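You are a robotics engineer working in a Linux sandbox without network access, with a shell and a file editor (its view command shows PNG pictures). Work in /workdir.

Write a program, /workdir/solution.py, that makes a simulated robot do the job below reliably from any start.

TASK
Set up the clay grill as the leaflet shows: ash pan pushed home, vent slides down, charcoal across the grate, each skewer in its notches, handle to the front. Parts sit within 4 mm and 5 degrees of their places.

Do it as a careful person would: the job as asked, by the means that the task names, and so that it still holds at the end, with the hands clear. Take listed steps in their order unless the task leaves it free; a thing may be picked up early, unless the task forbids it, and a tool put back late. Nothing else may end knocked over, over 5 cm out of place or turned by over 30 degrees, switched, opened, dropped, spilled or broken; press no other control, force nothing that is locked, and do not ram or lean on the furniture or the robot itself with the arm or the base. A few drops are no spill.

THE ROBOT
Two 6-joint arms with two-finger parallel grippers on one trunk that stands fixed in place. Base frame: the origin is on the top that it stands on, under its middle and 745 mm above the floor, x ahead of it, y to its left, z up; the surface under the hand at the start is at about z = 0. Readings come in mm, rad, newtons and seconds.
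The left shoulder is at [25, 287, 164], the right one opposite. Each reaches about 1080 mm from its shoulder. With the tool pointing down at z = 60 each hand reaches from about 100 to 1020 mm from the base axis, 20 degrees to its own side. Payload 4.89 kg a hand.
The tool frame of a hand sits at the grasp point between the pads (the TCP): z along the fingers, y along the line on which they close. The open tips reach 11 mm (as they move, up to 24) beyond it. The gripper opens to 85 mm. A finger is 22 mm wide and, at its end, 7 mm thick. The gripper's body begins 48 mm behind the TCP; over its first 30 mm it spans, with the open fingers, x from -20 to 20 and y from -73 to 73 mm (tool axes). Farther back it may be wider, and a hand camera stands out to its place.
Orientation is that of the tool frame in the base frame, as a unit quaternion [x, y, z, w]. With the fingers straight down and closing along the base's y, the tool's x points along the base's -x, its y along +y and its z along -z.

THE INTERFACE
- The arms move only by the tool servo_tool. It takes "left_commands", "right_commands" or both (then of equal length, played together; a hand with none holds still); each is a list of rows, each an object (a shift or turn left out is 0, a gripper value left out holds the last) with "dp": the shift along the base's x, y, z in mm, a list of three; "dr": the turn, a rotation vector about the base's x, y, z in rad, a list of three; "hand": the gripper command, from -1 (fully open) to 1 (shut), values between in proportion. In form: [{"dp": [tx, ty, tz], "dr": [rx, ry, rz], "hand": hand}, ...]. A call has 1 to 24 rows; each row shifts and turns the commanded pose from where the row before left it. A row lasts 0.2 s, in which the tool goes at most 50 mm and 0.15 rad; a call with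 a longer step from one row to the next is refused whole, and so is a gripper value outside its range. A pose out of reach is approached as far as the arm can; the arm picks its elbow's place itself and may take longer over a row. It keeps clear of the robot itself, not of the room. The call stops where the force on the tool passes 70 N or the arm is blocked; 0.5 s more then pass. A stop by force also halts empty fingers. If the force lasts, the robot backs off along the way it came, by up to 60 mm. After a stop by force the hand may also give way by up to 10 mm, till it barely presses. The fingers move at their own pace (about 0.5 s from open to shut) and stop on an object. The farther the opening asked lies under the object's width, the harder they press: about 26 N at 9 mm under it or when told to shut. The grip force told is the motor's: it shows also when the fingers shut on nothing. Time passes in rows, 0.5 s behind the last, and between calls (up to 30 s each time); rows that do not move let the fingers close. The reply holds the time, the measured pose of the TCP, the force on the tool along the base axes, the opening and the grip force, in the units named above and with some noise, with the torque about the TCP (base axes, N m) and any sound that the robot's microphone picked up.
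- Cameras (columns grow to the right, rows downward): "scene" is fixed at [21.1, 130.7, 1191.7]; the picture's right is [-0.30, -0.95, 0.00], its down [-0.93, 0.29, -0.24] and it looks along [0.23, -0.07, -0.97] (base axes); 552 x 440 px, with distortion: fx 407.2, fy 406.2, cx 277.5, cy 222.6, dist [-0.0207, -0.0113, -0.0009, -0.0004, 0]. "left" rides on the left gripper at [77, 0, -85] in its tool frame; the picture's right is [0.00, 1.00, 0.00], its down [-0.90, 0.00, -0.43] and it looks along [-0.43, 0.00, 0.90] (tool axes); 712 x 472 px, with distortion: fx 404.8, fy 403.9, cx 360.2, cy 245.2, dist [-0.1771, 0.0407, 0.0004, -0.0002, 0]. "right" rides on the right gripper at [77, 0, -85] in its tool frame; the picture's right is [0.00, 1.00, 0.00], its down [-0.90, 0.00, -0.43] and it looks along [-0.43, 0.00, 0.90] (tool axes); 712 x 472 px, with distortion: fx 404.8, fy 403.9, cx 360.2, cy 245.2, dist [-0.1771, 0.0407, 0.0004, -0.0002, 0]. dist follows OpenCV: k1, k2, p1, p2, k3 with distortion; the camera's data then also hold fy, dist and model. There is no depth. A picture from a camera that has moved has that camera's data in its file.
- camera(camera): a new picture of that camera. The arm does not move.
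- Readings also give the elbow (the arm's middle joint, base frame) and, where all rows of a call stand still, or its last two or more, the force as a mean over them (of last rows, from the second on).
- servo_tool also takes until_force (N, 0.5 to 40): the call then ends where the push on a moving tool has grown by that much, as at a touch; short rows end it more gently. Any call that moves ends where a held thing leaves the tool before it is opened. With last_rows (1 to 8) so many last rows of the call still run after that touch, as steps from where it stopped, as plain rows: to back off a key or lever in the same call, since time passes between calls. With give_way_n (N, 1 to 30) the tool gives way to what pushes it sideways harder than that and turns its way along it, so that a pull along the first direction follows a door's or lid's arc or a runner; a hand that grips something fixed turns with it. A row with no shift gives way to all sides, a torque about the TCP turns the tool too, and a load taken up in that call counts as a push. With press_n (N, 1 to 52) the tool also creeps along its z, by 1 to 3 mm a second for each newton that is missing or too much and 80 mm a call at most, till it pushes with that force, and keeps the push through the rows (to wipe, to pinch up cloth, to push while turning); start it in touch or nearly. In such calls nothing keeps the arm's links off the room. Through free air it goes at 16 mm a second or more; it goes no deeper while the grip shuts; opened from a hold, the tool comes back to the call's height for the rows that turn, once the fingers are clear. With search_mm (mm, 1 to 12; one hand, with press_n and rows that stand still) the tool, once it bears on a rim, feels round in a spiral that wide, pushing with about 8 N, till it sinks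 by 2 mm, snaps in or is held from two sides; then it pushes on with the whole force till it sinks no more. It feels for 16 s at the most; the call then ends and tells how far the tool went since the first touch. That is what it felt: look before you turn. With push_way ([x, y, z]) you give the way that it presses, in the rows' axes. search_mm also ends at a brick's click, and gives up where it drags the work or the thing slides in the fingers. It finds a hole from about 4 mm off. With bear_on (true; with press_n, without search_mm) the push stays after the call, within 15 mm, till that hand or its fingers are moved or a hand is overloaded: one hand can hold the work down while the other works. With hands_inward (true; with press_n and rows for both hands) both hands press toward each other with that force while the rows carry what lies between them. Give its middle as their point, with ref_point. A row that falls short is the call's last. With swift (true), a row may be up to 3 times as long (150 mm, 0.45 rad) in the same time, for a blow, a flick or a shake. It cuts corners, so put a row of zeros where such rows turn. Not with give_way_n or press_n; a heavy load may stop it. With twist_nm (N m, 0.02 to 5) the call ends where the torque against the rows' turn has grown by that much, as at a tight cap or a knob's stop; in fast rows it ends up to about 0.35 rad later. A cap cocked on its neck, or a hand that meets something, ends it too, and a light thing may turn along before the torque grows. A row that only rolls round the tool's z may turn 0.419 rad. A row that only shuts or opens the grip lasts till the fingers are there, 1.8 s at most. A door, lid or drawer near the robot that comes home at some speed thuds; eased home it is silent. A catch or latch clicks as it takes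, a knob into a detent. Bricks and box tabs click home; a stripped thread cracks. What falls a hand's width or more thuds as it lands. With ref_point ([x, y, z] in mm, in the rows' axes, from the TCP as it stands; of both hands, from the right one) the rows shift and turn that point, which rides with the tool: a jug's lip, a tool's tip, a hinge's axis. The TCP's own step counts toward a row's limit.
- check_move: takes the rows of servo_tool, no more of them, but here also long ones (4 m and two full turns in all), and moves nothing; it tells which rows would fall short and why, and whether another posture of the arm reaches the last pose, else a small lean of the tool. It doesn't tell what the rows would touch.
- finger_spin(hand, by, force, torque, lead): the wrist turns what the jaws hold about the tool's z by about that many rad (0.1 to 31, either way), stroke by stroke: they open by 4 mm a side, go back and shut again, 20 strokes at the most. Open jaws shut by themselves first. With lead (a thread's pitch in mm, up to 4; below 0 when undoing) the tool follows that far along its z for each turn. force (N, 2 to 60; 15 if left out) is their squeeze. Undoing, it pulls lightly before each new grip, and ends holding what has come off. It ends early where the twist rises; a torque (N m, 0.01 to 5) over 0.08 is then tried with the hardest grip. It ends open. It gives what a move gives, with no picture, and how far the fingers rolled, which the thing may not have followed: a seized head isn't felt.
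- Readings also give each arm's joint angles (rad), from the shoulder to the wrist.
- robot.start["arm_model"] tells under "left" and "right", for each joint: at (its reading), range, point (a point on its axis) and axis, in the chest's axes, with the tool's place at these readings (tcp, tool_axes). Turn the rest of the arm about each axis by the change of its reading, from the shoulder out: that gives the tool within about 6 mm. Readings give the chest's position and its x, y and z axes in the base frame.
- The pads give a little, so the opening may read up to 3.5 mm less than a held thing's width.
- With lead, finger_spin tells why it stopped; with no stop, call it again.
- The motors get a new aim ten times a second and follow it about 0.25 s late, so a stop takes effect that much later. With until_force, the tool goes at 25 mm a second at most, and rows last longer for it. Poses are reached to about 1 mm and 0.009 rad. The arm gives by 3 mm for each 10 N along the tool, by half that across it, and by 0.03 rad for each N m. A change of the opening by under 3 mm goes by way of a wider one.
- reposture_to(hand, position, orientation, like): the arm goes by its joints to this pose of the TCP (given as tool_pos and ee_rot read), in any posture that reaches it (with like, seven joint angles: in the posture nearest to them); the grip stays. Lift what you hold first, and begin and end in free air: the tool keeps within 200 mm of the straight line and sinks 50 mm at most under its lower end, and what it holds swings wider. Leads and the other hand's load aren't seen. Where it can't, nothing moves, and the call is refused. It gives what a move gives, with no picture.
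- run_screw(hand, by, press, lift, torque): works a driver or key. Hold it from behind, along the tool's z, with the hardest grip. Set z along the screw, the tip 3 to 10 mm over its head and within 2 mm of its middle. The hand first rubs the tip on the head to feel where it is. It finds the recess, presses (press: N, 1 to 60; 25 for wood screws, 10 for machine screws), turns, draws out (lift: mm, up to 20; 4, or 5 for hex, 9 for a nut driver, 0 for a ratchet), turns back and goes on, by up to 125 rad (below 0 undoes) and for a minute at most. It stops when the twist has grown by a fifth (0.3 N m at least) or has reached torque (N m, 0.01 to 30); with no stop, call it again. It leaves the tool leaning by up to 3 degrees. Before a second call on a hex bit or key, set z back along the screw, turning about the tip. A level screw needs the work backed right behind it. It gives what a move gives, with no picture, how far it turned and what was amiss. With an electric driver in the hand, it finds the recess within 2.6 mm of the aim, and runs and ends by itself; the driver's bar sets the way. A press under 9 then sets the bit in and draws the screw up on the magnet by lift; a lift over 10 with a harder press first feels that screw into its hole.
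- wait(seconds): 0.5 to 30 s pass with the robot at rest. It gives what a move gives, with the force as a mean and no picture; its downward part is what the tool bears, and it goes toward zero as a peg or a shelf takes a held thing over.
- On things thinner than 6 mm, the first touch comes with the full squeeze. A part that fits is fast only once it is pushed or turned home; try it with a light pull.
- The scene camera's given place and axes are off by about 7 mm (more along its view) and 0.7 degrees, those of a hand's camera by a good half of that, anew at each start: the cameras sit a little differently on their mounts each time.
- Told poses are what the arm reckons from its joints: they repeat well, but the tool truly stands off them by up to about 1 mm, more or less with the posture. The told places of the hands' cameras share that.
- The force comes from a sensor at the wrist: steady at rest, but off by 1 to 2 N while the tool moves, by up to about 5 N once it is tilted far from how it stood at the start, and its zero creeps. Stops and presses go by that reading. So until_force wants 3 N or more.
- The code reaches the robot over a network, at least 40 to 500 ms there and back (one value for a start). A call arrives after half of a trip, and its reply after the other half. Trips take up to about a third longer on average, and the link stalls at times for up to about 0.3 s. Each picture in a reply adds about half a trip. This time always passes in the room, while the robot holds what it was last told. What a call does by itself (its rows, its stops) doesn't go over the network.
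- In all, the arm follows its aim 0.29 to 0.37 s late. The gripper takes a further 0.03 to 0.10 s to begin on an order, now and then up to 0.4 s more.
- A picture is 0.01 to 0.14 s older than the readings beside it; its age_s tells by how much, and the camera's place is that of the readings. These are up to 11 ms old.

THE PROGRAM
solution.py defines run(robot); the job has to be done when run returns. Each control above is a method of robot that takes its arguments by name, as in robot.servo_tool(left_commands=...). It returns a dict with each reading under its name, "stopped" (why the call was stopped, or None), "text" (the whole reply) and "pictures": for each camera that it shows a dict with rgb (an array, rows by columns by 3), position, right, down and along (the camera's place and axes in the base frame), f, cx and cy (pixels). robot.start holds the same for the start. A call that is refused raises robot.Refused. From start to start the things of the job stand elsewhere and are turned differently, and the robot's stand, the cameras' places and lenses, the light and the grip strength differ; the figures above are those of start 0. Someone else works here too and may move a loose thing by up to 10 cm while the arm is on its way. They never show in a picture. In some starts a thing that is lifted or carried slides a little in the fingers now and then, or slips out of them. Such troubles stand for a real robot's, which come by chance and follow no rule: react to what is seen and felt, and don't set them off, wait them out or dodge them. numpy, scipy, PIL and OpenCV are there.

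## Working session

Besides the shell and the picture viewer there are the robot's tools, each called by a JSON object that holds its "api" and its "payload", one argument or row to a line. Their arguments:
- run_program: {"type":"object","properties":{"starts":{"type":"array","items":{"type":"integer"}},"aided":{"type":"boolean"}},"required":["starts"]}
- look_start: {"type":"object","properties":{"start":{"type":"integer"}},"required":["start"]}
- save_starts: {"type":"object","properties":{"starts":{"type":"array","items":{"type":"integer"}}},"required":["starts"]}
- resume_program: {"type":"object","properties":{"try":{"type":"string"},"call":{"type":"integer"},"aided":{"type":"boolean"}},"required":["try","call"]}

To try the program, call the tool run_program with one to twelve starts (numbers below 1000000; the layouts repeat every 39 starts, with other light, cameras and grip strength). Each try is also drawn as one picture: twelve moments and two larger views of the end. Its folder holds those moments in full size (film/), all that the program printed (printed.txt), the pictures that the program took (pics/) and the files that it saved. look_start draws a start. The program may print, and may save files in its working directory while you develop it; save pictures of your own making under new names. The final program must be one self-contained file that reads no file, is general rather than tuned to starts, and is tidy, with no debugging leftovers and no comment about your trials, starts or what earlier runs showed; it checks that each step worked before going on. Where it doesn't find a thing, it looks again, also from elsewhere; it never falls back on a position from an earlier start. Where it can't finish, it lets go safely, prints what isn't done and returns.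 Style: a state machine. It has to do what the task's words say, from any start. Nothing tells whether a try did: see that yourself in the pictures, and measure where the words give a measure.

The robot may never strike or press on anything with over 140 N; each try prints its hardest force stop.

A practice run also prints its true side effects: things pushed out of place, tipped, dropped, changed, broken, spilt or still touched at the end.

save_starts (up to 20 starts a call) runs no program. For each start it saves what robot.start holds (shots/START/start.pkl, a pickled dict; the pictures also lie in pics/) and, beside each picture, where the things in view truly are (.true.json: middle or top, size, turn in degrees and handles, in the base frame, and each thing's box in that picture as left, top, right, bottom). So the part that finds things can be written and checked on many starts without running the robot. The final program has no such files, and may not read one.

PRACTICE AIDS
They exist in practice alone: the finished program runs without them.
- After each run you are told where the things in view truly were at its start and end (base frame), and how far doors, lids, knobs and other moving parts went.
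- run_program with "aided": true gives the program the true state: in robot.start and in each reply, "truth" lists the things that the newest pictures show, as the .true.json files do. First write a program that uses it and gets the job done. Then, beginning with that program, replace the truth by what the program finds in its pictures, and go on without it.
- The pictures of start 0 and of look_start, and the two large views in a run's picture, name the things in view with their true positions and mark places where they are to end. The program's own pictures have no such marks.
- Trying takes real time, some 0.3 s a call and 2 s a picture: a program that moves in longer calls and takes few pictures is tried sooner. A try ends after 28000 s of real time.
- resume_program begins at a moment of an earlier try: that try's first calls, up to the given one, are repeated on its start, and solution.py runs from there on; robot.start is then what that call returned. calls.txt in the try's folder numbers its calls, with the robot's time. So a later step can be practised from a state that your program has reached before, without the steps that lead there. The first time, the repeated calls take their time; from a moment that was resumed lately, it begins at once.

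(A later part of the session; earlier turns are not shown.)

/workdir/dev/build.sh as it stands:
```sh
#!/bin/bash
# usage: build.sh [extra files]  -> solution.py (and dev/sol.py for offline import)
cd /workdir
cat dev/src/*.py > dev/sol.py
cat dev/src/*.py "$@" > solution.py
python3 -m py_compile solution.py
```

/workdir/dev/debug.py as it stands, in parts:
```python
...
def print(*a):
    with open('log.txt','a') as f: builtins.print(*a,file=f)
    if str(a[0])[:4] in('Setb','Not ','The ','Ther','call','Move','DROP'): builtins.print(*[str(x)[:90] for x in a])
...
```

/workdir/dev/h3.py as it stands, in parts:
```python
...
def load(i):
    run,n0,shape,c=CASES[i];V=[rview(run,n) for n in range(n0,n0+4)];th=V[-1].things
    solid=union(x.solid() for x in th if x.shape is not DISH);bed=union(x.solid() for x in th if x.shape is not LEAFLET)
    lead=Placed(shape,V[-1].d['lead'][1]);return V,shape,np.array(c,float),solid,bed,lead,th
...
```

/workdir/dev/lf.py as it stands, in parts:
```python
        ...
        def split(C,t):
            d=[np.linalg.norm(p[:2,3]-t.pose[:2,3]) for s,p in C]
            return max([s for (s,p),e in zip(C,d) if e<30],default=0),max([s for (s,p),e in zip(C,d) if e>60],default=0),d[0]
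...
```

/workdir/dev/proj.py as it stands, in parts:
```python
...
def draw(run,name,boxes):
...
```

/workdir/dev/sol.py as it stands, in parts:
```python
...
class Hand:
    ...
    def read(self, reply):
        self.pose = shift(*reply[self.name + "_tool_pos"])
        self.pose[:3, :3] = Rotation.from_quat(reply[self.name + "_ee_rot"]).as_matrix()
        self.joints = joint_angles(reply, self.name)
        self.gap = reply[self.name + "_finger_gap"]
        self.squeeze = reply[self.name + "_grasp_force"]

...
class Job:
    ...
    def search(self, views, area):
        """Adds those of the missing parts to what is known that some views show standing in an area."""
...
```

View /workdir/dev/a.png

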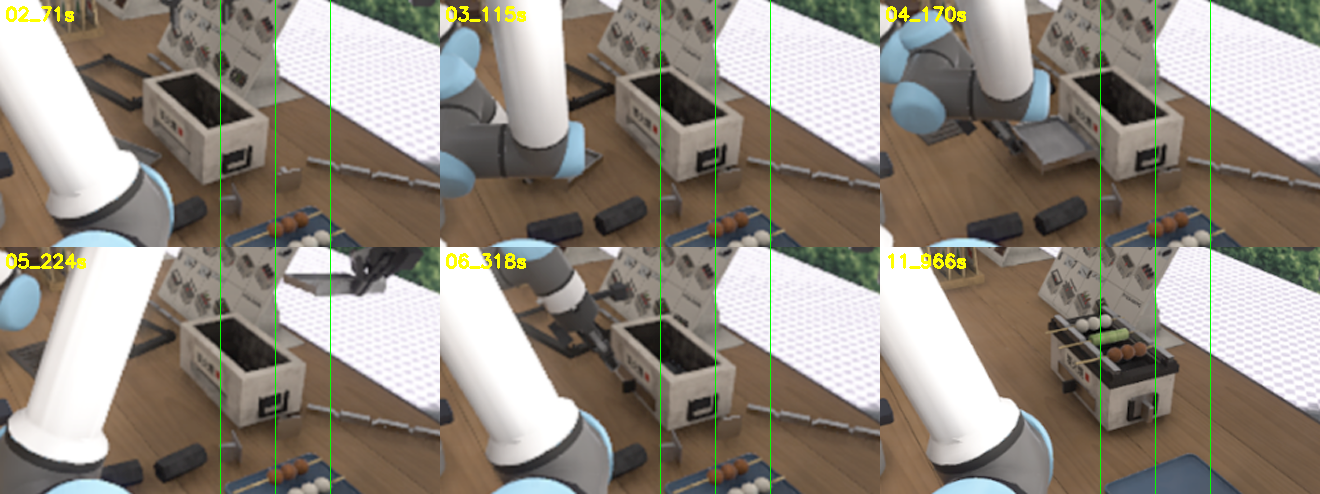

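```bash
cd /workdir; sed -n 1,140p dev/src/62_plan.py
```

```text
# -------------------------------------------------------------------------------- grips and goals

Grip = namedtuple("Grip", "tool width opening release cost lifts", defaults=(True,))
Goal = namedtuple("Goal", "name shape place entries seen_from push short on nudge",
                  defaults=(None, 5.0, 3.5, None, 0.0))
Plan = namedtuple("Plan", "cost thing hand grip goal poses")
STANDOFF, LIFT = 70.0, 22.0
SIDESTEPS = [(0, 0)] + [far * turn(Z, way * math.pi / 4)[:2, 0] for far in (12, 28) for way in range(8)]


def grips_at(shape, tip, yaw, pitches, width, best=0, cost=0.0, roll=0, spare=(22, 10)):
    """Grips whose lowest finger corner is at a point; the pitch turns them about the closing line.

    With yaw 0 they close along y, the camera on the side of -x, and a pitch above 0 leans the
    hand toward +x. A grip costs more the less the camera sees of the part in it.
    """
    grips, release = [], width + (3.6 if shape is LOG else 5)
    for pitch, extra in itertools.product(pitches, spare):
        lean, opening = pitch * DEG, min(width + extra, FULL_GAP)
        corner = 4 + 7 * (math.cos(lean) + abs(math.sin(lean)))
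        tool = (shift(*tip) @ turn(Z, yaw * DEG) @ turn(X, roll * DEG) @ shift(z=corner) @ turn(Y, lean)
                @ DOWN @ shift(z=11 - tip_reach(width)))
        if shape.solid.gap(moved_balls(tool, hand_balls(opening))) > 1.5:
            price = cost + abs(pitch - best) / 10 + 2 * spare.index(extra)
            grips += [Grip(spin @ tool, width, opening, release, price) for spin in shape.turns]
    return grips


def slide_grips():
    """Grips on the tab, by which the slide can go in, and others, by which it can be set elsewhere or upright."""
    grips = []
    for z, cost in ((8, 0), (19, 2)):
        grips += grips_at(SLIDE, (7, 0, z), 0, (-15, -8, 0, 7, 13, 20, 30, 35), 10, 12, cost, spare=(18, 10))
        grips += grips_at(SLIDE, (7, 0, z), 180, (-30, -20, -10, 0, 8, 15), 10, -15, cost + 3, spare=(18, 10))
    for yaw, way in ((0, 1), (180, -1)):
        steep = way * np.array([45, 60, 75, 90])
        grips += grips_at(SLIDE, (4, 0, 14), yaw, steep, 10, cost=4, spare=(14,))
        grips += grips_at(SLIDE, (-13.5, 0, 17), yaw, -steep, 50, cost=6, spare=(14,))
    for y, yaw in itertools.product((-18, 18), (-90, 90)):
        grips += grips_at(SLIDE, (-13.5, y, 22), yaw, (0, 20, -20, *steep, *-steep), 3, cost=6, spare=(14,))
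    return grips


def skewer_grips(shape):
    """Grips across two pieces of the food, which is soft; the thin stick can only be taken with the full squeeze."""
    depths = (4 - shape.height, 0), (-5, 1), (-2.5, 4)
    return [grip for y, yaw, (z, cost) in itertools.product((-13, 13), (-90, 90), depths)
            for grip in grips_at(shape, (0, y, z), yaw, (-45, -30, -15, 0, 15, 30, 45), 2 * shape.height,
                                 cost=cost + 2 * (y * yaw < 0), spare=(16, 9))]


GRIPS = {
    PAN: grips_at(PAN, (0, -62, 3), -90, (-10, 0, 10, 18, 22, 26, 30, 35, 40), 7.6, best=30)
    + grips_at(PAN, (0, -62, 3), 90, (-30, -22, -15, -8, 0, 10), 7.6, best=-20, cost=3),
    SLIDE: slide_grips(),
    GRATE: grips_at(GRATE, (0, 0, 8), 90, (-50, -40, -30, -20, -10, 0, 10, 20, 30, 40, 50), 70, spare=(15,)),
    LOG: grips_at(LOG, (0, 0, -7.5), 90, (-20, -10, 0, 10, 20, 30), 41)
    + grips_at(LOG, (0, 0, -13), 90, (-45, -30, -15, 0, 15, 30, 45), 41)
    + grips_at(LOG, (0, 0, -3.5), 90, (0,), 41, cost=12, spare=(22, 6))
    + [grip for roll in (-30, 30)
       for grip in grips_at(LOG, (0, 0, -1), 90, (-20, 0, 20), 35.6, cost=3, roll=roll, spare=(10,))],
    FRAME: [grip for side in (-1, 1)
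            for grip in grips_at(FRAME, (-24 * side, -60.5, 3.5), 90 - 90 * side, (0,), 22)],
    BAR: [grip for x, cost in ((-22, 0), (22, 1), (-44, 3), (44, 4))
          for grip in grips_at(BAR, (x, 0, 2.5), 0, (-20, 0, 12, 24, 34), 12, 5, cost, spare=(18, 10, 5))],
    **{shape: skewer_grips(shape) for shape in SKEWERS},
}

# In the grill only the fingertips reach a log or the rim frame: enough to slide it, not to lift it.
DRAGS = {
    LOG: [grip._replace(lifts=False) for roll in (0, -3, 3, -6, 6) for tip, cost in ((-2, 0), (-1, 4))
          for grip in grips_at(LOG, (0, 0, tip), 90, (0,), 41, cost=cost, roll=roll, spare=(7,))],
    FRAME: [grip._replace(lifts=False) for x, yaw, tip in itertools.product((0, -45, 45), (0, 180), (6, 8, 10))
            for grip in grips_at(FRAME, (x, -60.5, tip), yaw, (0,), 22, cost=tip + abs(x) / 20, spare=(14,))],
}

# The shut fingers beside the leaflet's left or right edge, half way up.
PUSH_GAP = 10.0
PUSHES = {side: grips_at(LEAFLET, (side * (223.5 + PUSH_GAP), -18, 125), 90, (-35, -25, -15), 0, spare=(0,))
          for side in (-1, 1)}


# A toppled slide that the hand can't set quite upright is let go tipped, but so that it falls onto its foot.
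TIPS = {SLIDE: [shift(z=7) @ turn(axis, 18 * DEG) for axis in (X, -X, Y, -Y)]}


def from_above(height):
    return [[shift(z=height), shift()]]


def slide_goal(name, side):
    entries = [[shift(8 * side, 0, 54), shift(z=46), shift()]]
    return Goal(name, SLIDE, standing(140.5 * side, 0, (1 - side) * math.pi / 2, 30), entries, (120 * side, 0, 200))


def log_goal(name, side):
    """An outer log is let down tipped a little about its inner edge, which keeps the knuckles off the rim.

    It is let go wide of its place and then nudged there, or the opening finger would shove the grate by its rib.
    """
    edge = shift(55.7 * side, 0, 64)
    tipped = shift(3 * side) @ edge @ turn(Y, -3.5 * DEG * side) @ inverse(edge)
    return Goal(name, LOG, shift(66 * side, 0, 81.8), [[shift(z=70) @ tipped, tipped]], (-66 * side or 70, 0, 200),
                short=8, nudge=-4.5 * side)


def pan_entry(side):
    """The slot is hardly wider than the pan: one corner goes in first and rests on its wall, then the other."""
    corner = (72, -8, 5), (72, 7, 5), (77, 7, 5), (77, 8, 0)
    return [*(standing(side * x, depth - 67.5, side * yaw * DEG, 5) @ shift(-75 * side, -47.3)
              for x, depth, yaw in corner), shift(0, -95, 5), shift(0, -25, 2), shift(z=1.5)]


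# The leaflet's steps in order. Places are in the grill's frame: x to the right from its front, y back.
GOALS = [
    Goal("ash pan", PAN, shift(0, -24.7, 26), [pan_entry(-1), pan_entry(1)], (0, -120, 200), push=6),
    slide_goal("right vent slide", 1),
    slide_goal("left vent slide", -1),
    Goal("grate", GRATE, shift(z=58), from_above(74), (60, 25, 220)),
    log_goal("left log", -1),
    log_goal("right log", 1),
    log_goal("middle log", 0),
    Goal("rim frame", FRAME, shift(z=103), from_above(30), (70, 90, 220), short=10.3),
    *(Goal(name + " bar", BAR, shift(0, y, 119), from_above(28), (0, -2 * y, 200), short=5.5, on="rim frame")
      for name, y in (("back", 55), ("front", -55))),
    *(Goal(shape.name, shape, shift(x, 0, 130), from_above(30), (-1.6 * x or 100, 0, 190), push=3.5, short=5)
      for shape, x in zip(SKEWERS, (-66, 0, 66))),
]

# Where nothing loose may stand while a part goes in, in the grill's frame.
LANES = {PAN: box(92, (-250, -68), (22, 130)), SLIDE: doubled(box((125, 178), 40, (24, 130)))}


def entry_poses(goal, base):
    """The part's poses from the first point of its entry to its place."""
    return [base @ step @ goal.place for step in goal.entries[0]]
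```

```bash
cd /workdir/dev; cat > scan_grill.py <<'EOF'
import glob,pickle,numpy as np,os
n=0
for run in sorted(glob.glob('/workdir/runs/*')):
    fs=sorted(glob.glob(run+'/v[0-9][0-9][0-9].pkl'))
    if len(fs)<20: continue
    last=None;n+=1
    for f in fs:
        try: d=pickle.load(open(f,'rb'))
        except Exception: continue
        g=[t for t in d.get('truth') or [] if t['name']=='clay grill']
        if not g: continue
        p=np.array(g[0]['middle'][:2])
        if last is not None and np.linalg.norm(p-last[0])>8: print(os.path.basename(run),last[1],last[2],'->',os.path.basename(f),d['state'],(p-last[0]).round())
        last=(p,os.path.basename(f),d['state'])
print(n,'runs')
EOF
timeout 550 python3 scan_grill.py; cd judge; python3 - <<'EOF'
import re,numpy as np
for line in open('b062.txt'):
    n,rest=line.split(' ',1)
    it=[(m[1].strip(),np.array(eval(m[2])),float(m[3])) for m in re.finditer(r'([a-z ]+) middle (\[.*?\]), turned (\S+)',rest)]
    g=[i for i in it if i[0]=='clay grill'][0]
    yaw=g[2]+np.mean([(t-g[2]+90)%180-90 for k,p,t in it if k in('clay grill','vent slide','rim frame','notched bar')])
    a=np.radians(yaw); R=np.array([[np.cos(a),np.sin(a),0],[-np.sin(a),np.cos(a),0],[0,0,1]])
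    print(n,[(R@(p-g[1]))[:2].round(1).tolist() for k,p,t in it if 'skewer' in k])
EOF
```

```text
162 [[-66.0, -16.0], [-0.0, -18.0], [67.0, -17.0]]
163 [[-67.2, -16.0], [-0.9, -18.1], [66.1, -17.1]]
164 [[-65.6, -16.5], [-0.6, -19.0], [65.5, -20.5]]
165 [[-66.5, -17.1], [0.5, -16.0], [64.5, -15.9]]
166 [[-66.5, -16.2], [1.3, -19.0], [65.7, -18.1]]
167 [[-65.0, -16.0], [2.0, -18.0], [67.0, -17.0]]
168 [[-66.6, -15.7], [-0.6, -17.0], [65.5, -16.3]]
169 [[-66.3, -14.5], [-1.1, -17.1], [65.9, -15.6]]
170 [[-64.5, -15.9], [0.4, -18.0], [67.5, -16.2]]
171 [[-63.0, -16.0], [2.0, -17.0], [68.0, -16.0]]
172 [[-65.4, -16.3], [0.8, -17.1], [66.0, -16.8]]
173 [[-66.0, -16.0], [1.0, -18.0], [66.0, -16.0]]Traceback (most recent call last):
  File "/workdir/dev/scan_grill.py", line 12, in <module>
    p=np.array(g[0]['middle'][:2])
               ~~~~^^^^^^^^^^
KeyError: 'middle'
```

```bash
cd /workdir/dev; python3 - <<'EOF'
import pickle,glob
d=pickle.load(open(sorted(glob.glob('/workdir/runs/060_start156/v0*.pkl'))[5],'rb'));print(d.keys(),d['truth'][0])
EOF
ls ../runs/062_start164/pics/*.png | sed 's/.*\///' | tail -16 | tr '\n' ' '; grep -n -i -A12 "def skewer" src/20_shapes.py; grep -n "SKEWERS" src/20_shapes.py; cat debug.py
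```

```text
dict_keys(['pic', 'hand', 'tool', 'gap', 'mount', 'arms', 'truth', 'state', 'joints', 'seated', 'lead', 'things']) {'name': 'clay grill', 'centre': [445.0, -33.0, 58.0], 'size': [266.0, 135.0, 115.0], 'yaw': 81.0, 'tilt': 0, 'foot_top_z': [0.0, 115.0]}
350_right.png 365_right.png 373_right.png 376_right.png 381_left.png 384_left.png 395_left.png 403_left.png 405_left.png 407_left.png 409_left.png 411_left.png 413_left.png 416_left.png 419_left.png 421_left.png 193:SKEWERS = DUMPLING, LEEK, MEATBALL


# ---- development hooks
import pickle, time as _time
np.set_printoptions(precision=1, suppress=True, linewidth=170)
import builtins
def print(*a):
    with open('log.txt','a') as f: builtins.print(*a,file=f)
    if str(a[0])[:4] in('Setb','Not ','The ','Ther','call','Move','DROP'): builtins.print(*[str(x)[:90] for x in a])
_N={'clay grill':GRILL,'ash pan':PAN,'fire grate':GRATE,'charcoal log':LOG,'rim frame':FRAME,'notched bar':BAR,'vent slide':SLIDE,'dumpling skewer':DUMPLING,'leek skewer':LEEK,'meatball skewer':MEATBALL,'square dish':DISH,'leaflet':LEAFLET}
_D=dict(job=None,state='',n=0,calls=0,t=0.0,truth=[])
def _true(shape,pose):
    c=moved(pose,np.array(shape.solid.edges()).reshape(-1,3));mid=(np.array(shape.solid.edges()).reshape(-1,3));mid=moved(pose,(mid.min(0)+mid.max(0))/2)
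    T=[t for t in _D['truth'] if _N.get(t['name']) is shape]
    if not T: return ''
    t=min(T,key=lambda t:np.linalg.norm(mid-t['centre']))
    dy=(yaw_of(pose)/DEG-t['yaw']+180/len(shape.turns))%(360/len(shape.turns))-180/len(shape.turns)
    return f"vs truth {mid-t['centre']} yaw {dy:.1f} tilt {math.degrees(math.acos(min(1,pose[2,2]))):.1f}/{t['tilt']}"
def _where(r,h):
    j=_D['job']
    try:
        T=shift(*r[h+'_tool_pos']);T[:3,:3]=Rotation.from_quat(r[h+'_ee_rot']).as_matrix()
        d,r2=difference(j.plan.goal.place,inverse(j.shop.base(j.plan.goal))@T@j.plan.hand.load.pose);return f'{d} {r2/DEG}'
    except Exception: return ''
_seen=[]
def _watch():
    j=_D['job'];first=not _seen
    for t in _D['truth']:
        if t['name'] in _N and not any(n==t['name'] and np.linalg.norm(np.subtract(c,t['centre']))<3.5 for n,c in _seen):
            _seen.append((t['name'],t['centre']))
            if sum(n==t['name'] for n,c in _seen)>{'charcoal log':3,'vent slide':2,'notched bar':2}.get(t['name'],1) and not(j.plan and j.plan.thing.shape is _N[t['name']] and _D['state'] in('align','verify')):
                print('   MOVED',_D['state'],t['name'],t['centre'],t['yaw'],'tilt',t['tilt'])
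class _Robot:
    def __init__(s,r): s.r=r;s.start=r.start;s.Refused=r.Refused
    def __getattr__(s,k):
        f=getattr(s.r,k)
        def g(**a):
            r=f(**a);_D['calls']+=1;_D['t']=r.get('time',_D['t'])
            if k=='camera': _D['truth']=r.get('truth') or [];_D['pic']=r['pictures'][a['camera']];_watch()
            elif r.get('stopped') or 'sound' in r['text'].lower():
                h='left' if 'left_commands' in a else 'right'
                print('      stop:',(r.get('stopped') or '').replace('the force on the tool changed by as much as was asked; the commanded pose now lies on the row\'s line, as far along as the tool got','touch'),np.array(r[h+'_wrist_force']),'at',_where(r,h),[l for l in r['text'].split('\n') if 'sound' in l.lower()])
            return r
        return g
_look=Workshop.look
def _look2(shop,hand):
    v=_look(shop,hand);_D['n']+=1;v.n=_D['n']
    pic=dict(_D['pic']);pic['rgb']=cv2.imencode('.png',pic['rgb'])[1]
    idx=lambda t:(t.shape.name,t.pose.copy(),t.held)
    pickle.dump(dict(pic=pic,hand=hand.name,tool=hand.pose,gap=hand.gap,mount=hand.mount.pose,arms=(v.arms.poses,v.arms.halves),truth=_D['truth'],state=_D['state'],
        joints={h.name:h.joints for h in shop.hands},seated={k:shop.things.index(t) for k,t in shop.seated.items()},lead=_D.get('lead'),things=[idx(t) for t in shop.things+[h.load for h in shop.hands if h.load]]),open(f'v{v.n:03}.pkl','wb'))
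    return v
Workshop.look=_look2
_depth=[0]
def _logged(f):
    def g(views,thing,solid,spread,*a):
        before=thing.pose.copy();_depth[0]+=1;s=f(views,thing,solid,spread,*a);_depth[0]-=1
        if not _depth[0] and _D['state'] not in('find_parts','sweep') and not _D.get('quiet') and thing.shape is not PADS:
            d,r=difference(before,thing.pose);P=views[-1].tool@thing.pose if thing.held else thing.pose
            print(f"    fit v{[v.n for v in views]} {thing.shape.name}{' held' if thing.held else ''} s={s.share:.2f} last={np.array(support(views[-1:],thing,solid)).round(2).tolist()} d={d} r={r/DEG}",_true(thing.shape,P))
        return s
    return g
locate=_logged(locate);refit=_logged(refit)
def _wrap(name):
    f=getattr(Job,name)
    def g(job):
        known=[id(t) for t in job.shop.things];_D['state']=name;t0=_time.process_time();r=f(job);p=job.plan
        if name=='choose' and r==job.approach:
            z=p.grip.tool[:3,2];print(f"[{_D['calls']} t={_D['t']:.0f}] PLAN {p.thing.shape.name} at {p.thing.pose[:3,3]} -> {p.goal.name or p.goal.place[:2,3]} {p.hand.name} lean {math.degrees(math.acos(-z[2])):.0f} x {p.grip.tool[:3,0]} open {p.grip.opening} cost {p.cost:.1f} cpu {_time.process_time()-t0:.1f}")
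        if name=='grip': print('    gap',p.hand.gap,p.hand.squeeze)
        if name=='seat' and r==job.release:
            B=job.shop.base(p.goal);d,r2=difference(p.goal.place,inverse(B)@p.hand.pose@p.hand.load.pose);print('    seated off',d,r2/DEG,'squeeze',p.hand.squeeze,'tries',job.tries)
        if name=='seat' and r!=job.release: print('    not seated, try',job.tries)
        if name=='verify' and p.goal.name:
            d,r2=difference(p.goal.place,inverse(job.shop.grill.pose)@p.thing.pose);print('    VERIFY',p.goal.name,d,r2/DEG)
        if name in('inspect','sweep','make_room','review','sight_grill','second_look','reconsider'): print(f"[{_D['calls']} t={_D['t']:.0f}] {name} up to v{_D['n']}",[f'{t.shape.name} {_true(t.shape,t.pose)}' for t in job.shop.things if id(t) not in known],[s.name for s in job.missing()])
        if name in('find_parts','inspect'): print('   found',[(t.shape.name[:6],*t.pose[:2,3].round().astype(int).tolist(),round(yaw_of(t.pose)/DEG)) for t in job.shop.things if id(t) not in known],f'cpu {_time.process_time()-t0:.1f}')
        return r
    setattr(Job,name,g)
for _n in 'survey find_grill calibrate find_front find_parts inspect sweep make_room sight_grill free_hand choose approach grip drag carry align seat release verify recover let_go review second_look reconsider finish'.split():
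    if hasattr(Job,_n): _wrap(_n)
def _quiet(name):
    f=getattr(Job,name)
    def g(*a):
        _D['quiet']=1
        try: return f(*a)
        finally: _D['quiet']=0
    setattr(Job,name,g)
_quiet('hunt');_quiet('search')
_lose=Job.lose
def _lose2(job,t): _D['lead']=(t.shape.name,t.pose.copy());_lose(job,t)
Job.lose=_lose2
def run(robot):
    _D['job']=Job(_Robot(robot));_D['job'].run();print('calls',_D['calls'],'pics',_D['n'],'time',_D['t'],'cpu',_time.process_time())
```

```bash
cd /workdir/dev; sed -i "s/\['middle'\]/['centre']/" scan_grill.py; timeout 500 python3 scan_grill.py | cut -c1-150; sed -n 165,195p src/20_shapes.py; python3 - <<'EOF'
from proj import *
a=np.radians(-91.4);X=np.array([np.cos(a),np.sin(a)]);Y=np.array([-np.sin(a),np.cos(a)])
c=np.array([457,32])+66*X
B=[((*c,-91.4,13,39,130),(0,255,0))]
ims=[]
for n in '403_left 405_left 407_left 409_left 411_left 413_left'.split(): ims.append(draw('062_start164',n,B))
cv2.imwrite('a.png',np.vstack([np.hstack(ims[i:i+3]) for i in range(0,6,3)]))
EOF
```

```text
060_start156 v016.pkl make_room -> v017.pkl approach [ -3. -29.]
173 runs
    teeth = union(box(ticks[i:i + 2], 6, (9, 16)) for i in range(0, 8, 2))
    look = 16, 2, [("steel", 1, box(123, 6, 1))]
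    return Shape("notched bar", box(123, 6, (0, 9)) + teeth, look, tops(teeth), outline=0.3,
                 spacing=2.5, symmetry=2)


def make_skewer(name, tint, radius, beaded):
    food = box(radius, 39, radius)
    rows = [rod_marks((0, -105, 0), (0, -41, 0), 2, 3), rod_marks((0, 41, 0), (0, 64, 0), 2, 3),
            marks([((-2, -105, 0), (2, -105, 0))], 1)]
    if beaded:
        rows += [ball_marks((0, y, 0), radius) for y in (-26, 0, 26)]
        plan = union(box(*sizes, 1).at(shift(y=y)) for y in (-26, 0, 26) for sizes in ((12, 6), (7, 12)))
    else:
        rows += [marks([((-6, side * y, z), (6, side * y, z))], 2, radius=side * bend)
                 for side in (-1, 1) for y, z, bend in ((36.5, 8, 2.5), (13, 10, 0))]
        rows.append(rod_marks((0, -39, 0), (0, 39, 0), radius, 3))
        plan = food
    solid = food.grown([-1, 0, -1]) + box(2, (-105, 72), 2)
    return Shape(name + " skewer", solid, (radius + 4, 2, [(tint, 1, plan)]), outline=0, extra=rows,
                 height=radius)


GRILL, LEAFLET, DISH, PAN, SLIDE = make_grill(), make_leaflet(), make_dish(), make_pan(), make_slide()
GRATE, LOG, FRAME, BAR = make_grate(), make_log(), make_frame(), make_bar()
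DUMPLING = make_skewer("dumpling", "white", 13, True)
LEEK = make_skewer("leek", "green", 11, False)
MEATBALL = make_skewer("meatball", "brown", 13, True)
SKEWERS = DUMPLING, LEEK, MEATBALL
STEEL_LUMP = Shape("steel lump", box(13, 13, (0, 26)), (15, 3, [("steel", 1, box(13, 13, 1))]), symmetry=4)
SEAL = np.array([41, -67.5, 79])
```

View /workdir/dev/a.png

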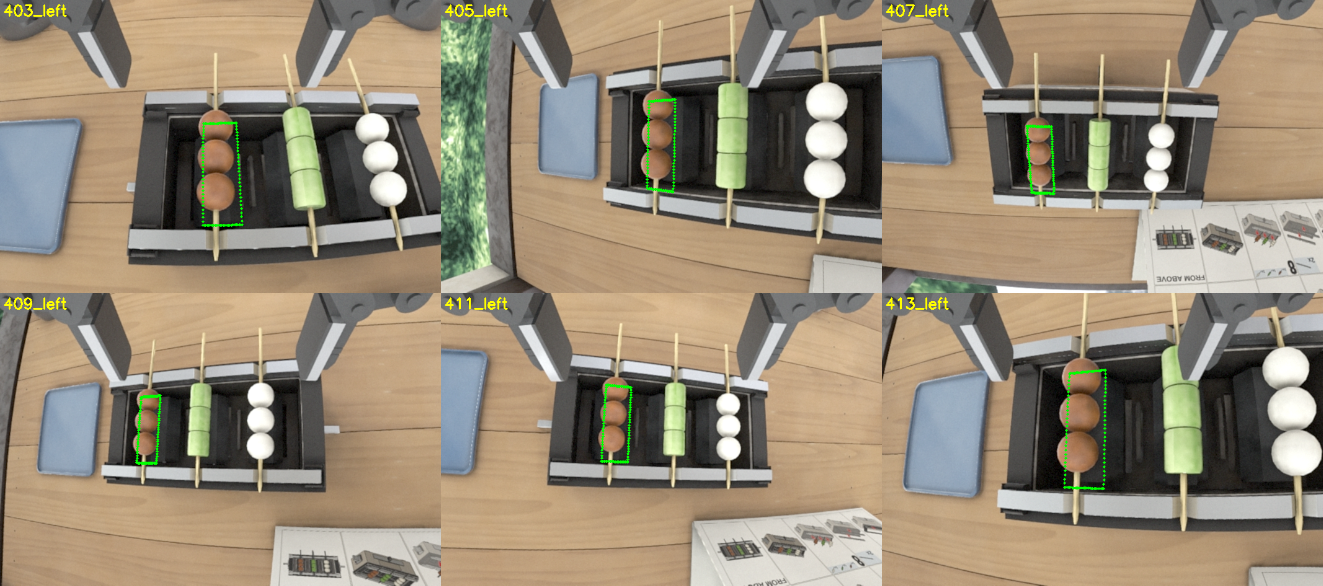

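```bash
cd /workdir/dev; cat > scan_logs.py <<'EOF'
import glob,re,numpy as np,collections,os
S=collections.defaultdict(list);V=collections.defaultdict(list);G=[]
for f in sorted(glob.glob('/workdir/runs/0[4-6]*/log.txt')):
    L=open(f).read().split('\n');goal=None
    for i,l in enumerate(L):
        m=re.search(r'PLAN (.*?) at .* -> (.*?) (left|right) lean',l)
        if m: goal=m[2]
        m=re.match(r'\s+fit v\[(.*?)\] (clay grill|rim frame) s=(\S+) last=\[(\S+), (\S+)\]',l)
        if m and ' held s=' in L[i-1] and 'held' not in l: G.append((float(m[3]),float(m[5]),goal,os.path.basename(os.path.dirname(f)),m[1],m[2]))
        m=re.match(r'\s+VERIFY (\w+) skewer \[(.*?)\]',l)
        if m:
            d=np.array(m[2].split(),float);V[m[1]].append(d)
            for k in range(i-1,i-4,-1):
                t=re.search(m[1]+r' skewer s=.*vs truth \[(.*?)\]',L[k])
                if t: S[m[1]].append(np.array(t[1].split(),float));break
for k in V:
    v=np.array(V[k]);s=np.array(S[k]);print(k,len(v),'seen off',v.mean(0).round(2),v.std(0).round(2),'|y|>2.2:',np.sort(v[np.abs(v[:,1])>2.2,1]),'seen-truth',s.mean(0).round(2),s.std(0).round(2))
print(len(G));
for g in sorted(g for g in G if g[1]>25)[:22]: print(g)
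by=collections.defaultdict(list)
for g in G: by[g[2] if g[2] and g[2][0]!='[' else 'table'].append(g[1])
print({k:(int(np.percentile(v,5)),int(np.median(v))) for k,v in by.items()})
EOF
python3 scan_logs.py; cd ..; bash dev/build.sh dev/debug.py
```

```text
dumpling 64 seen off [0.24 0.54 0.93] [0.84 0.96 0.61] |y|>2.2: [2.5] seen-truth [ 0.16 -0.06  0.22] [0.44 0.47 0.43]
leek 64 seen off [ 0.22 -0.26  0.47] [0.87 0.71 0.76] |y|>2.2: [] seen-truth [ 0.53 -0.06 -0.19] [0.54 0.48 0.48]
meatball 63 seen off [-0.1   0.46  0.62] [0.78 0.84 0.7 ] |y|>2.2: [2.9] seen-truth [ 0.19 -0.02 -0.05] [0.55 0.41 0.54]
366
(0.18, 71.26, 'front bar', '053_start132', '84', 'rim frame')
(0.19, 70.44, 'front bar', '053_start132', '87', 'rim frame')
(0.26, 96.93, 'front bar', '056_start22', '42', 'rim frame')
(0.27, 98.39, 'front bar', '056_start22', '41', 'rim frame')
(0.29, 105.24, 'front bar', '050_start108', '84', 'rim frame')
(0.3, 93.4, 'front bar', '053_start135', '63', 'rim frame')
(0.31, 111.76, 'front bar', '055_start144', '69', 'rim frame')
(0.32, 97.51, 'front bar', '053_start127', '65', 'rim frame')
(0.32, 103.69, 'front bar', '051_start125', '70', 'rim frame')
(0.33, 101.27, 'front bar', '051_start120', '70', 'rim frame')
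(0.33, 101.34, 'front bar', '050_start106', '62', 'rim frame')
(0.33, 112.8, 'front bar', '053_start129', '79', 'rim frame')
(0.41, 128.57, 'meatball skewer', '053_start132', '104', 'rim frame')
(0.42, 103.37, 'front bar', '053_start128', '88', 'rim frame')
(0.49, 261.11, 'leek skewer', '053_start132', '97', 'rim frame')
(0.52, 96.71, 'meatball skewer', '060_start191', '77', 'rim frame')
(0.53, 176.57, 'dumpling skewer', '053_start132', '92', 'rim frame')
(0.56, 181.52, 'meatball skewer', '060_start1', '84', 'rim frame')
(0.56, 221.62, 'dumpling skewer', '051_start118', '69', 'rim frame')
(0.57, 190.86, 'meatball skewer', '050_start111', '96', 'rim frame')
(0.58, 311.06, 'leek skewer', '051_start118', '81', 'rim frame')
(0.6, 76.4, 'front bar', '053_start132', '85', 'rim frame')
{'back bar': (108, 125), 'front bar': (73, 101), 'dumpling skewer': (119, 210), 'leek skewer': (167, 286), 'meatball skewer': (95, 183)}
```

{"api": "run_program", "payload": {
  "starts": [164],
  "aided": true
}}

```text
start 164: the program ran to its end; ended at 665 s after 371 calls; force stops 0; side effects: none; picture: runs/063_start164/film.png
truly, at the start (base frame, mm): clay grill middle [457.0, 32.0, 58.0], turned -91.0 degrees; ash pan middle [265.0, 53.0, 15.0], turned -101.0 degrees; fire grate middle [214.0, 296.0, 11.0], turned -110.0 degrees; charcoal log middle [235.0, -151.0, 18.0], turned 58.0 degrees; charcoal log middle [201.0, -307.0, 18.0], turned -84.0 degrees; charcoal log middle [323.0, -470.0, 18.0], turned 19.0 degrees; vent slide middle [337.0, -124.0, 22.0], turned -51.0 degrees; vent slide middle [417.0, -145.0, 22.0], turned -179.0 degrees; rim frame middle [442.0, 351.0, 13.0], turned -101.0 degrees; notched bar middle [563.0, 326.0, 8.0], turned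 -88.0 degrees; notched bar middle [645.0, -237.0, 8.0], turned 100.0 degrees; dumpling skewer middle [425.0, -305.0, 18.0], turned -91.0 degrees; leek skewer middle [424.0, -357.0, 16.0], turned -91.0 degrees; meatball skewer middle [426.0, -253.0, 18.0], turned -91.0 degrees; leaflet middle [692.0, 311.0, 133.0], turned -92.0 degrees; square dish middle [426.0, -305.0, 6.0], turned -91.0 degrees
truly, at the end (base frame, mm): clay grill middle [457.0, 32.0, 58.0], turned -91.0 degrees; ash pan middle [431.0, 33.0, 41.0], turned -91.0 degrees; fire grate middle [457.0, 32.0, 69.0], turned -91.0 degrees; charcoal log middle [458.0, 98.0, 82.0], turned 88.0 degrees; charcoal log middle [457.0, 33.0, 82.0], turned -92.0 degrees; charcoal log middle [455.0, -33.0, 82.0], turned 89.0 degrees; vent slide middle [460.0, 173.0, 52.0], turned 89.0 degrees; vent slide middle [454.0, -109.0, 52.0], turned -91.0 degrees; rim frame middle [457.0, 32.0, 116.0], turned -92.0 degrees; notched bar middle [511.0, 31.0, 127.0], turned -91.0 degrees; notched bar middle [402.0, 33.0, 127.0], turned 89.0 degrees; dumpling skewer middle [443.0, 97.0, 130.0], turned -91.0 degrees; leek skewer middle [438.0, 33.0, 130.0], turned -92.0 degrees; meatball skewer middle [437.0, -33.0, 130.0], turned -92.0 degrees
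The grill is set up.
calls 371 pics 84 time 665.3 cpu 61.454211655
```

```bash
cd /workdir; grep -A14 "PLAN meatball" runs/063_start164/log.txt | cut -c1-230; grep -A11 "PLAN leek" runs/063_start164/log.txt | cut -c1-230; cat dev/src/40_hand.py | sed -n 100,238p
```

```text
[334 t=606] PLAN meatball skewer at [ 441.9 -253.5   18. ] -> meatball skewer right lean 0 x [-0. -1. -0.] open 42 cost 4.3 cpu 1.5
    fit v[75] meatball skewer s=0.97 last=[0.97, 100.21] d=[0.4 0.2 0.4] r=[0.  0.  0.2] vs truth [-0.2  0.   0.4] yaw 0.0 tilt 0.0/0
    fit v[75, 76] meatball skewer s=0.98 last=[0.97, 90.64] d=[-0.  -0.1  0.5] r=[ 0.  0. -0.] vs truth [-0.2 -0.   0.9] yaw -0.0 tilt 0.0/0
    gap 26.1 3.2
    fit v[77] meatball skewer held s=0.95 last=[0.95, 80.13] d=[-0.3  0.1 -0.6] r=[ 0.1  0.1 -0.1] vs truth [-0.4 -0.3  0.5] yaw 0.5 tilt 0.4/0
    fit v[77] rim frame s=0.98 last=[0.98, 198.44] d=[-0.   0.5  0.4] r=[-0. -0. -0.] vs truth [-0.1  1.1  1. ] yaw 0.5 tilt 0.1/0
      stop: stopped in row 10 (right hand): touch [ 0.5  0.1 -1. ] at [ 0.2 -0.6 -0.5] [-0.2 -0.2  0.1] []
    seated off [ 0.2 -0.6 -0.5] [-0.2 -0.2  0.1] squeeze 3.7 tries 0
    fit v[78, 79] rim frame s=0.97 last=[0.99, 145.29] d=[ 0.  -0.  -0.1] r=[-0.  0. -0.] vs truth [-0.1  1.1  0.5] yaw 0.5 tilt 0.1/0
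    fit v[78, 79] meatball skewer s=0.94 last=[0.96, 97.57] d=[-0.  -0.7 -0.6] r=[-0.   0.1  0.3] vs truth [ 0.9 -0.2 -0.6] yaw 0.6 tilt 0.1/23
    VERIFY meatball skewer [ 0.7 -0.  -0.8] [-0.1 -0.   0.3]
    fit v[80, 81, 82] rim frame s=0.97 last=[0.99, 331.67] d=[ 0.1 -0.7 -1.3] r=[-0. -0. -0.] vs truth [ 0.   0.4 -0.7] yaw 0.4 tilt 0.1/0
    fit v[80, 81, 82] ash pan s=0.84 last=[0.0, 0.0] d=[2.5 0.1 0.5] r=[-0.2 -0.4  0.7] vs truth [2.9 0.4 0.4] yaw -0.1 tilt 0.6/0
    fit v[80, 81, 82] vent slide s=0.12 last=[0.12, 0.51] d=[2.  2.7 0.3] r=[-0.   0.1  0.6] vs truth [ 0.7  1.9 -0. ] yaw -0.2 tilt 0.2/1
    fit v[80, 81, 82] vent slide s=0.86 last=[0.0, 0.0] d=[-3.9 -0.3 -7. ] r=[0.2 5.7 1.9] vs truth [-0.7  0.6 -6.6] yaw 1.1 tilt 5.7/3
[304 t=560] PLAN leek skewer at [ 439.5 -357.7   16. ] -> leek skewer right lean 0 x [-0. -1. -0.] open 38 cost 5.5 cpu 1.5
    fit v[70] leek skewer s=0.98 last=[0.98, 114.81] d=[ 1.2  0.4 -0.2] r=[ 0.   0.  -0.2] vs truth [ 0.2  0.  -0.2] yaw -0.0 tilt 0.0/0
    fit v[70, 71] leek skewer s=0.99 last=[0.97, 109.16] d=[0.2 0.1 0.5] r=[0. 0. 0.] vs truth [0.4 0.1 0.3] yaw -0.0 tilt 0.0/0
    gap 21.2 3.5
    fit v[72] leek skewer held s=0.93 last=[0.93, 79.68] d=[-0.7  0.1  0.3] r=[ 0.  -0.2 -0. ] vs truth [ 1.3  0.2 -0.2] yaw 0.4 tilt 0.4/0
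    fit v[72] rim frame s=0.80 last=[0.8, 294.26] d=[0.  0.1 0.2] r=[ 0. -0.  0.] vs truth [-0.   0.7  0.8] yaw 0.5 tilt 0.1/0
      stop: stopped in row 10 (right hand): touch [ 0.7 -0.3  0.9] at [-0.2  0.1 -0.4] [ 0.1  0.4 -0.1] []
    seated off [-0.2  0.1 -0.4] [ 0.1  0.4 -0.1] squeeze 3.6 tries 0
    fit v[73, 74] rim frame s=0.98 last=[0.98, 240.4] d=[-0.  -0.1 -0.5] r=[ 0. -0.  0.] vs truth [-0.1  0.6  0.1] yaw 0.5 tilt 0.1/0
    fit v[73, 74] leek skewer s=0.95 last=[0.96, 117.75] d=[-0.7 -0.3 -0. ] r=[0.2 0.1 0. ] vs truth [ 1.2 -0.3 -0. ] yaw 0.4 tilt 0.2/23
    VERIFY leek skewer [ 0.3 -0.6 -0.2] [-0.1  0.2  0. ]
[334 t=606] PLAN meatball skewer at [ 441.9 -253.5   18. ] -> meatball skewer right lean 0 x [-0. -1. -0.] open 42 cost 4.3 cpu 1.5
    def clearance(self, tool):
        """The free room in mm at a tool pose. The robot won't come as near to itself as to things."""
        joints = self.arm.solve(tool)
        if joints is None:
            return -math.inf
        shoulder, upper, fore, wrist = self.arm.balls(joints)
        hand = moved_balls(tool, self.hand)
        bulk, links, root = bulk_of(hand), np.r_[upper, fore, wrist], np.r_[shoulder, upper]
        own = [ball_gap(bulk, upper) - 38, ball_gap(bulk, shoulder) - 20, ball_gap(wrist, root) - 36]
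        if self.other is not None:
            own.append(ball_gap(np.r_[links, bulk], self.other) - 45)
            root = np.r_[root, self.other]
        free = [2 * min(own) + 2, 400 * self.arm.slack(joints), self.solid.gap(hand), self.solid.gap(links) - 10]
        if self.load is not None:
            load = moved_balls(tool, self.load)
            free += [self.solid.gap(load), ball_gap(load, root) - 5]
        return min(free)

    def least(self, poses, floor=0.0):
        """The least free room at some tool poses; it stops at the first that is under a floor."""
        room = math.inf
        for pose in poses:
            room = min(room, self.clearance(pose))
            if room < floor:
                break
        return room

    def passes(self, path, margin):
        """Whether the arm can follow the poses in one posture, and with that much room."""
        joints = [self.arm.solve(pose) for pose in path]
        if any(angles is None for angles in joints) or np.abs(np.diff(joints, axis=0)).max() > 0.7:
            return False
        return self.least(path[::-4] + path, margin) >= margin

    def route(self, start, end):
        """A clear way between two tool poses, as a list of legs, or None."""
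        return self.low_route(start, end) or self.winding_route(start, end)

    def low_route(self, start, end):
        """The lowest clear way that goes up, round the arm's column and down."""
        base = self.arm.base
        tight = [min(self.clearance(pose) - 1, 6) for pose in (start, end)]
        for rise, radius in itertools.product((None, 0, 25, 60, 110, 180), (0, 340, 420)):
            height = -math.inf if rise is None else max(start[2, 3], end[2, 3]) + rise
            ends = [raised(pose, base, height, radius) for pose in (start, end)]
            legs = [straight(start, ends[0]), straight(ends[1], end)]
            if not all(len(leg) == 1 or self.passes(leg, room) for leg, room in zip(legs, tight)):
                continue
            for middle in swings(base, *ends):
                if self.passes(middle, MARGIN):
                    return [leg[1:] for leg in (legs[0], middle, legs[1]) if len(leg) > 1]
        return None

    def winding_route(self, start, end):
        """A way where two trees of joint moves meet, grown at random from its two ends."""
        ends = [self.arm.solve(pose) for pose in (start, end)]
        if any(joints is None for joints in ends):
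            return None
        rooms = [min(self.clearance(pose) - 1, 6) for pose in (start, end)]

        def free(joints):
            need = min(MARGIN, *(room + 50 * stride(joints, own) for room, own in zip(rooms, ends)))
            return self.clearance(self.arm.tool(joints)) >= need

        def advance(tree, aim):
            way = min(tree, key=lambda way: stride(way[-1], aim))
            steps = list(itertools.takewhile(free, joint_line(way[-1], aim)))
            tree += [way + [joints] for joints in steps[::-6]]
            return way + steps[-1:]

        random = np.random.default_rng(0)
        trees = [[ends[0]]], [[ends[1]]]
        for attempt in range(300):
            side, aim = attempt % 2, ends[0] + random.random() * (ends[1] - ends[0])
            aim += random.normal((0, -0.2, -0.1, -0.3, 0, 0), (0.5, 0.25, 0.35, 0.2, 0.2, 1.2))
            aim[3] = aim[1] + aim[2] + random.normal(0, 0.3)
            first = advance(trees[side], aim)
            second = advance(trees[1 - side], first[-1])
            if stride(first[-1], second[-1]) < 1e-6:
                way = (first + second[-2::-1])[::1 - 2 * side]
                legs = []
                while len(way) > 1:
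                    skip = next((i for i in range(len(way) - 1, 1, -1)
                                 if all(map(free, joint_line(way[0], way[i])))), 1)
                    legs.append([self.arm.tool(joints) for joints in joint_line(way[0], way[skip])])
                    way = way[skip:]
                return legs + [[end]]
        return None


def stride(first, second):
    """How far apart two sets of joint angles are, with the wrist counting less."""
    return float(np.linalg.norm((first - second) * (1, 1, 0.8, 0.45, 0.35, 0.3)))


def joint_line(start, end):
    return np.linspace(start, end, math.ceil(stride(start, end) / 0.033) + 1)[1:]


def raised(pose, base, height, radius):
    """A pose brought up to a height and out to a distance from the arm's column."""
    out = pose[:2, 3] - base[:2]
    out = unit(out) * max(0.0, radius - np.linalg.norm(out))
    return shift(*out, max(0.0, height - pose[2, 3])) @ pose


def straight(start, end, step=20.0):
    count = math.ceil(apart(start, end)[0] / step - 1e-6)
    return [start] + [between(start, end, (i + 1) / count) for i in range(count)]


def stepwise(poses, step):
    """Poses at most a step apart on the way through some others."""
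    return poses[:1] + [pose for pair in zip(poses, poses[1:]) for pose in straight(*pair, step)[1:]]


def twist_of(tool):
    x, y, z, w = Rotation.from_matrix((tool @ DOWN)[:3, :3]).as_quat()
    return wrapped(2 * math.atan2(z, w))


def swings(base, start, end):
    """Ways round the arm's column, with the tool turning either way; a level load stays level."""
    polar = np.array([(math.hypot(*out[:2]), math.atan2(out[1], out[0]), out[2])
                      for out in (start[:3, 3] - base, end[:3, 3] - base)])
    twists = twist_of(start), twist_of(end)
    leans = [turn(Z, -twist) @ pose for twist, pose in zip(twists, (start, end))]
    reach, heading, height = polar[1] - polar[0]
    length = math.hypot(reach, heading * polar[:, 0].max(), height)
    short = wrapped(twists[1] - twists[0])
    for spin in (short, short - math.copysign(2 * math.pi, short)):
        count = max(1, math.ceil(length / 28), math.ceil((abs(spin) + apart(*leans)[1]) / 0.115))
        path = []
        for share in np.linspace(0, 1, count + 1):
            far, way, high = polar[0] + share * (polar[1] - polar[0])
            pose = turn(Z, twists[0] + share * spin) @ between(*leans, share)
            pose[:3, 3] = base + (far * math.cos(way), far * math.sin(way), high)
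            path.append(pose)
        yield path
```

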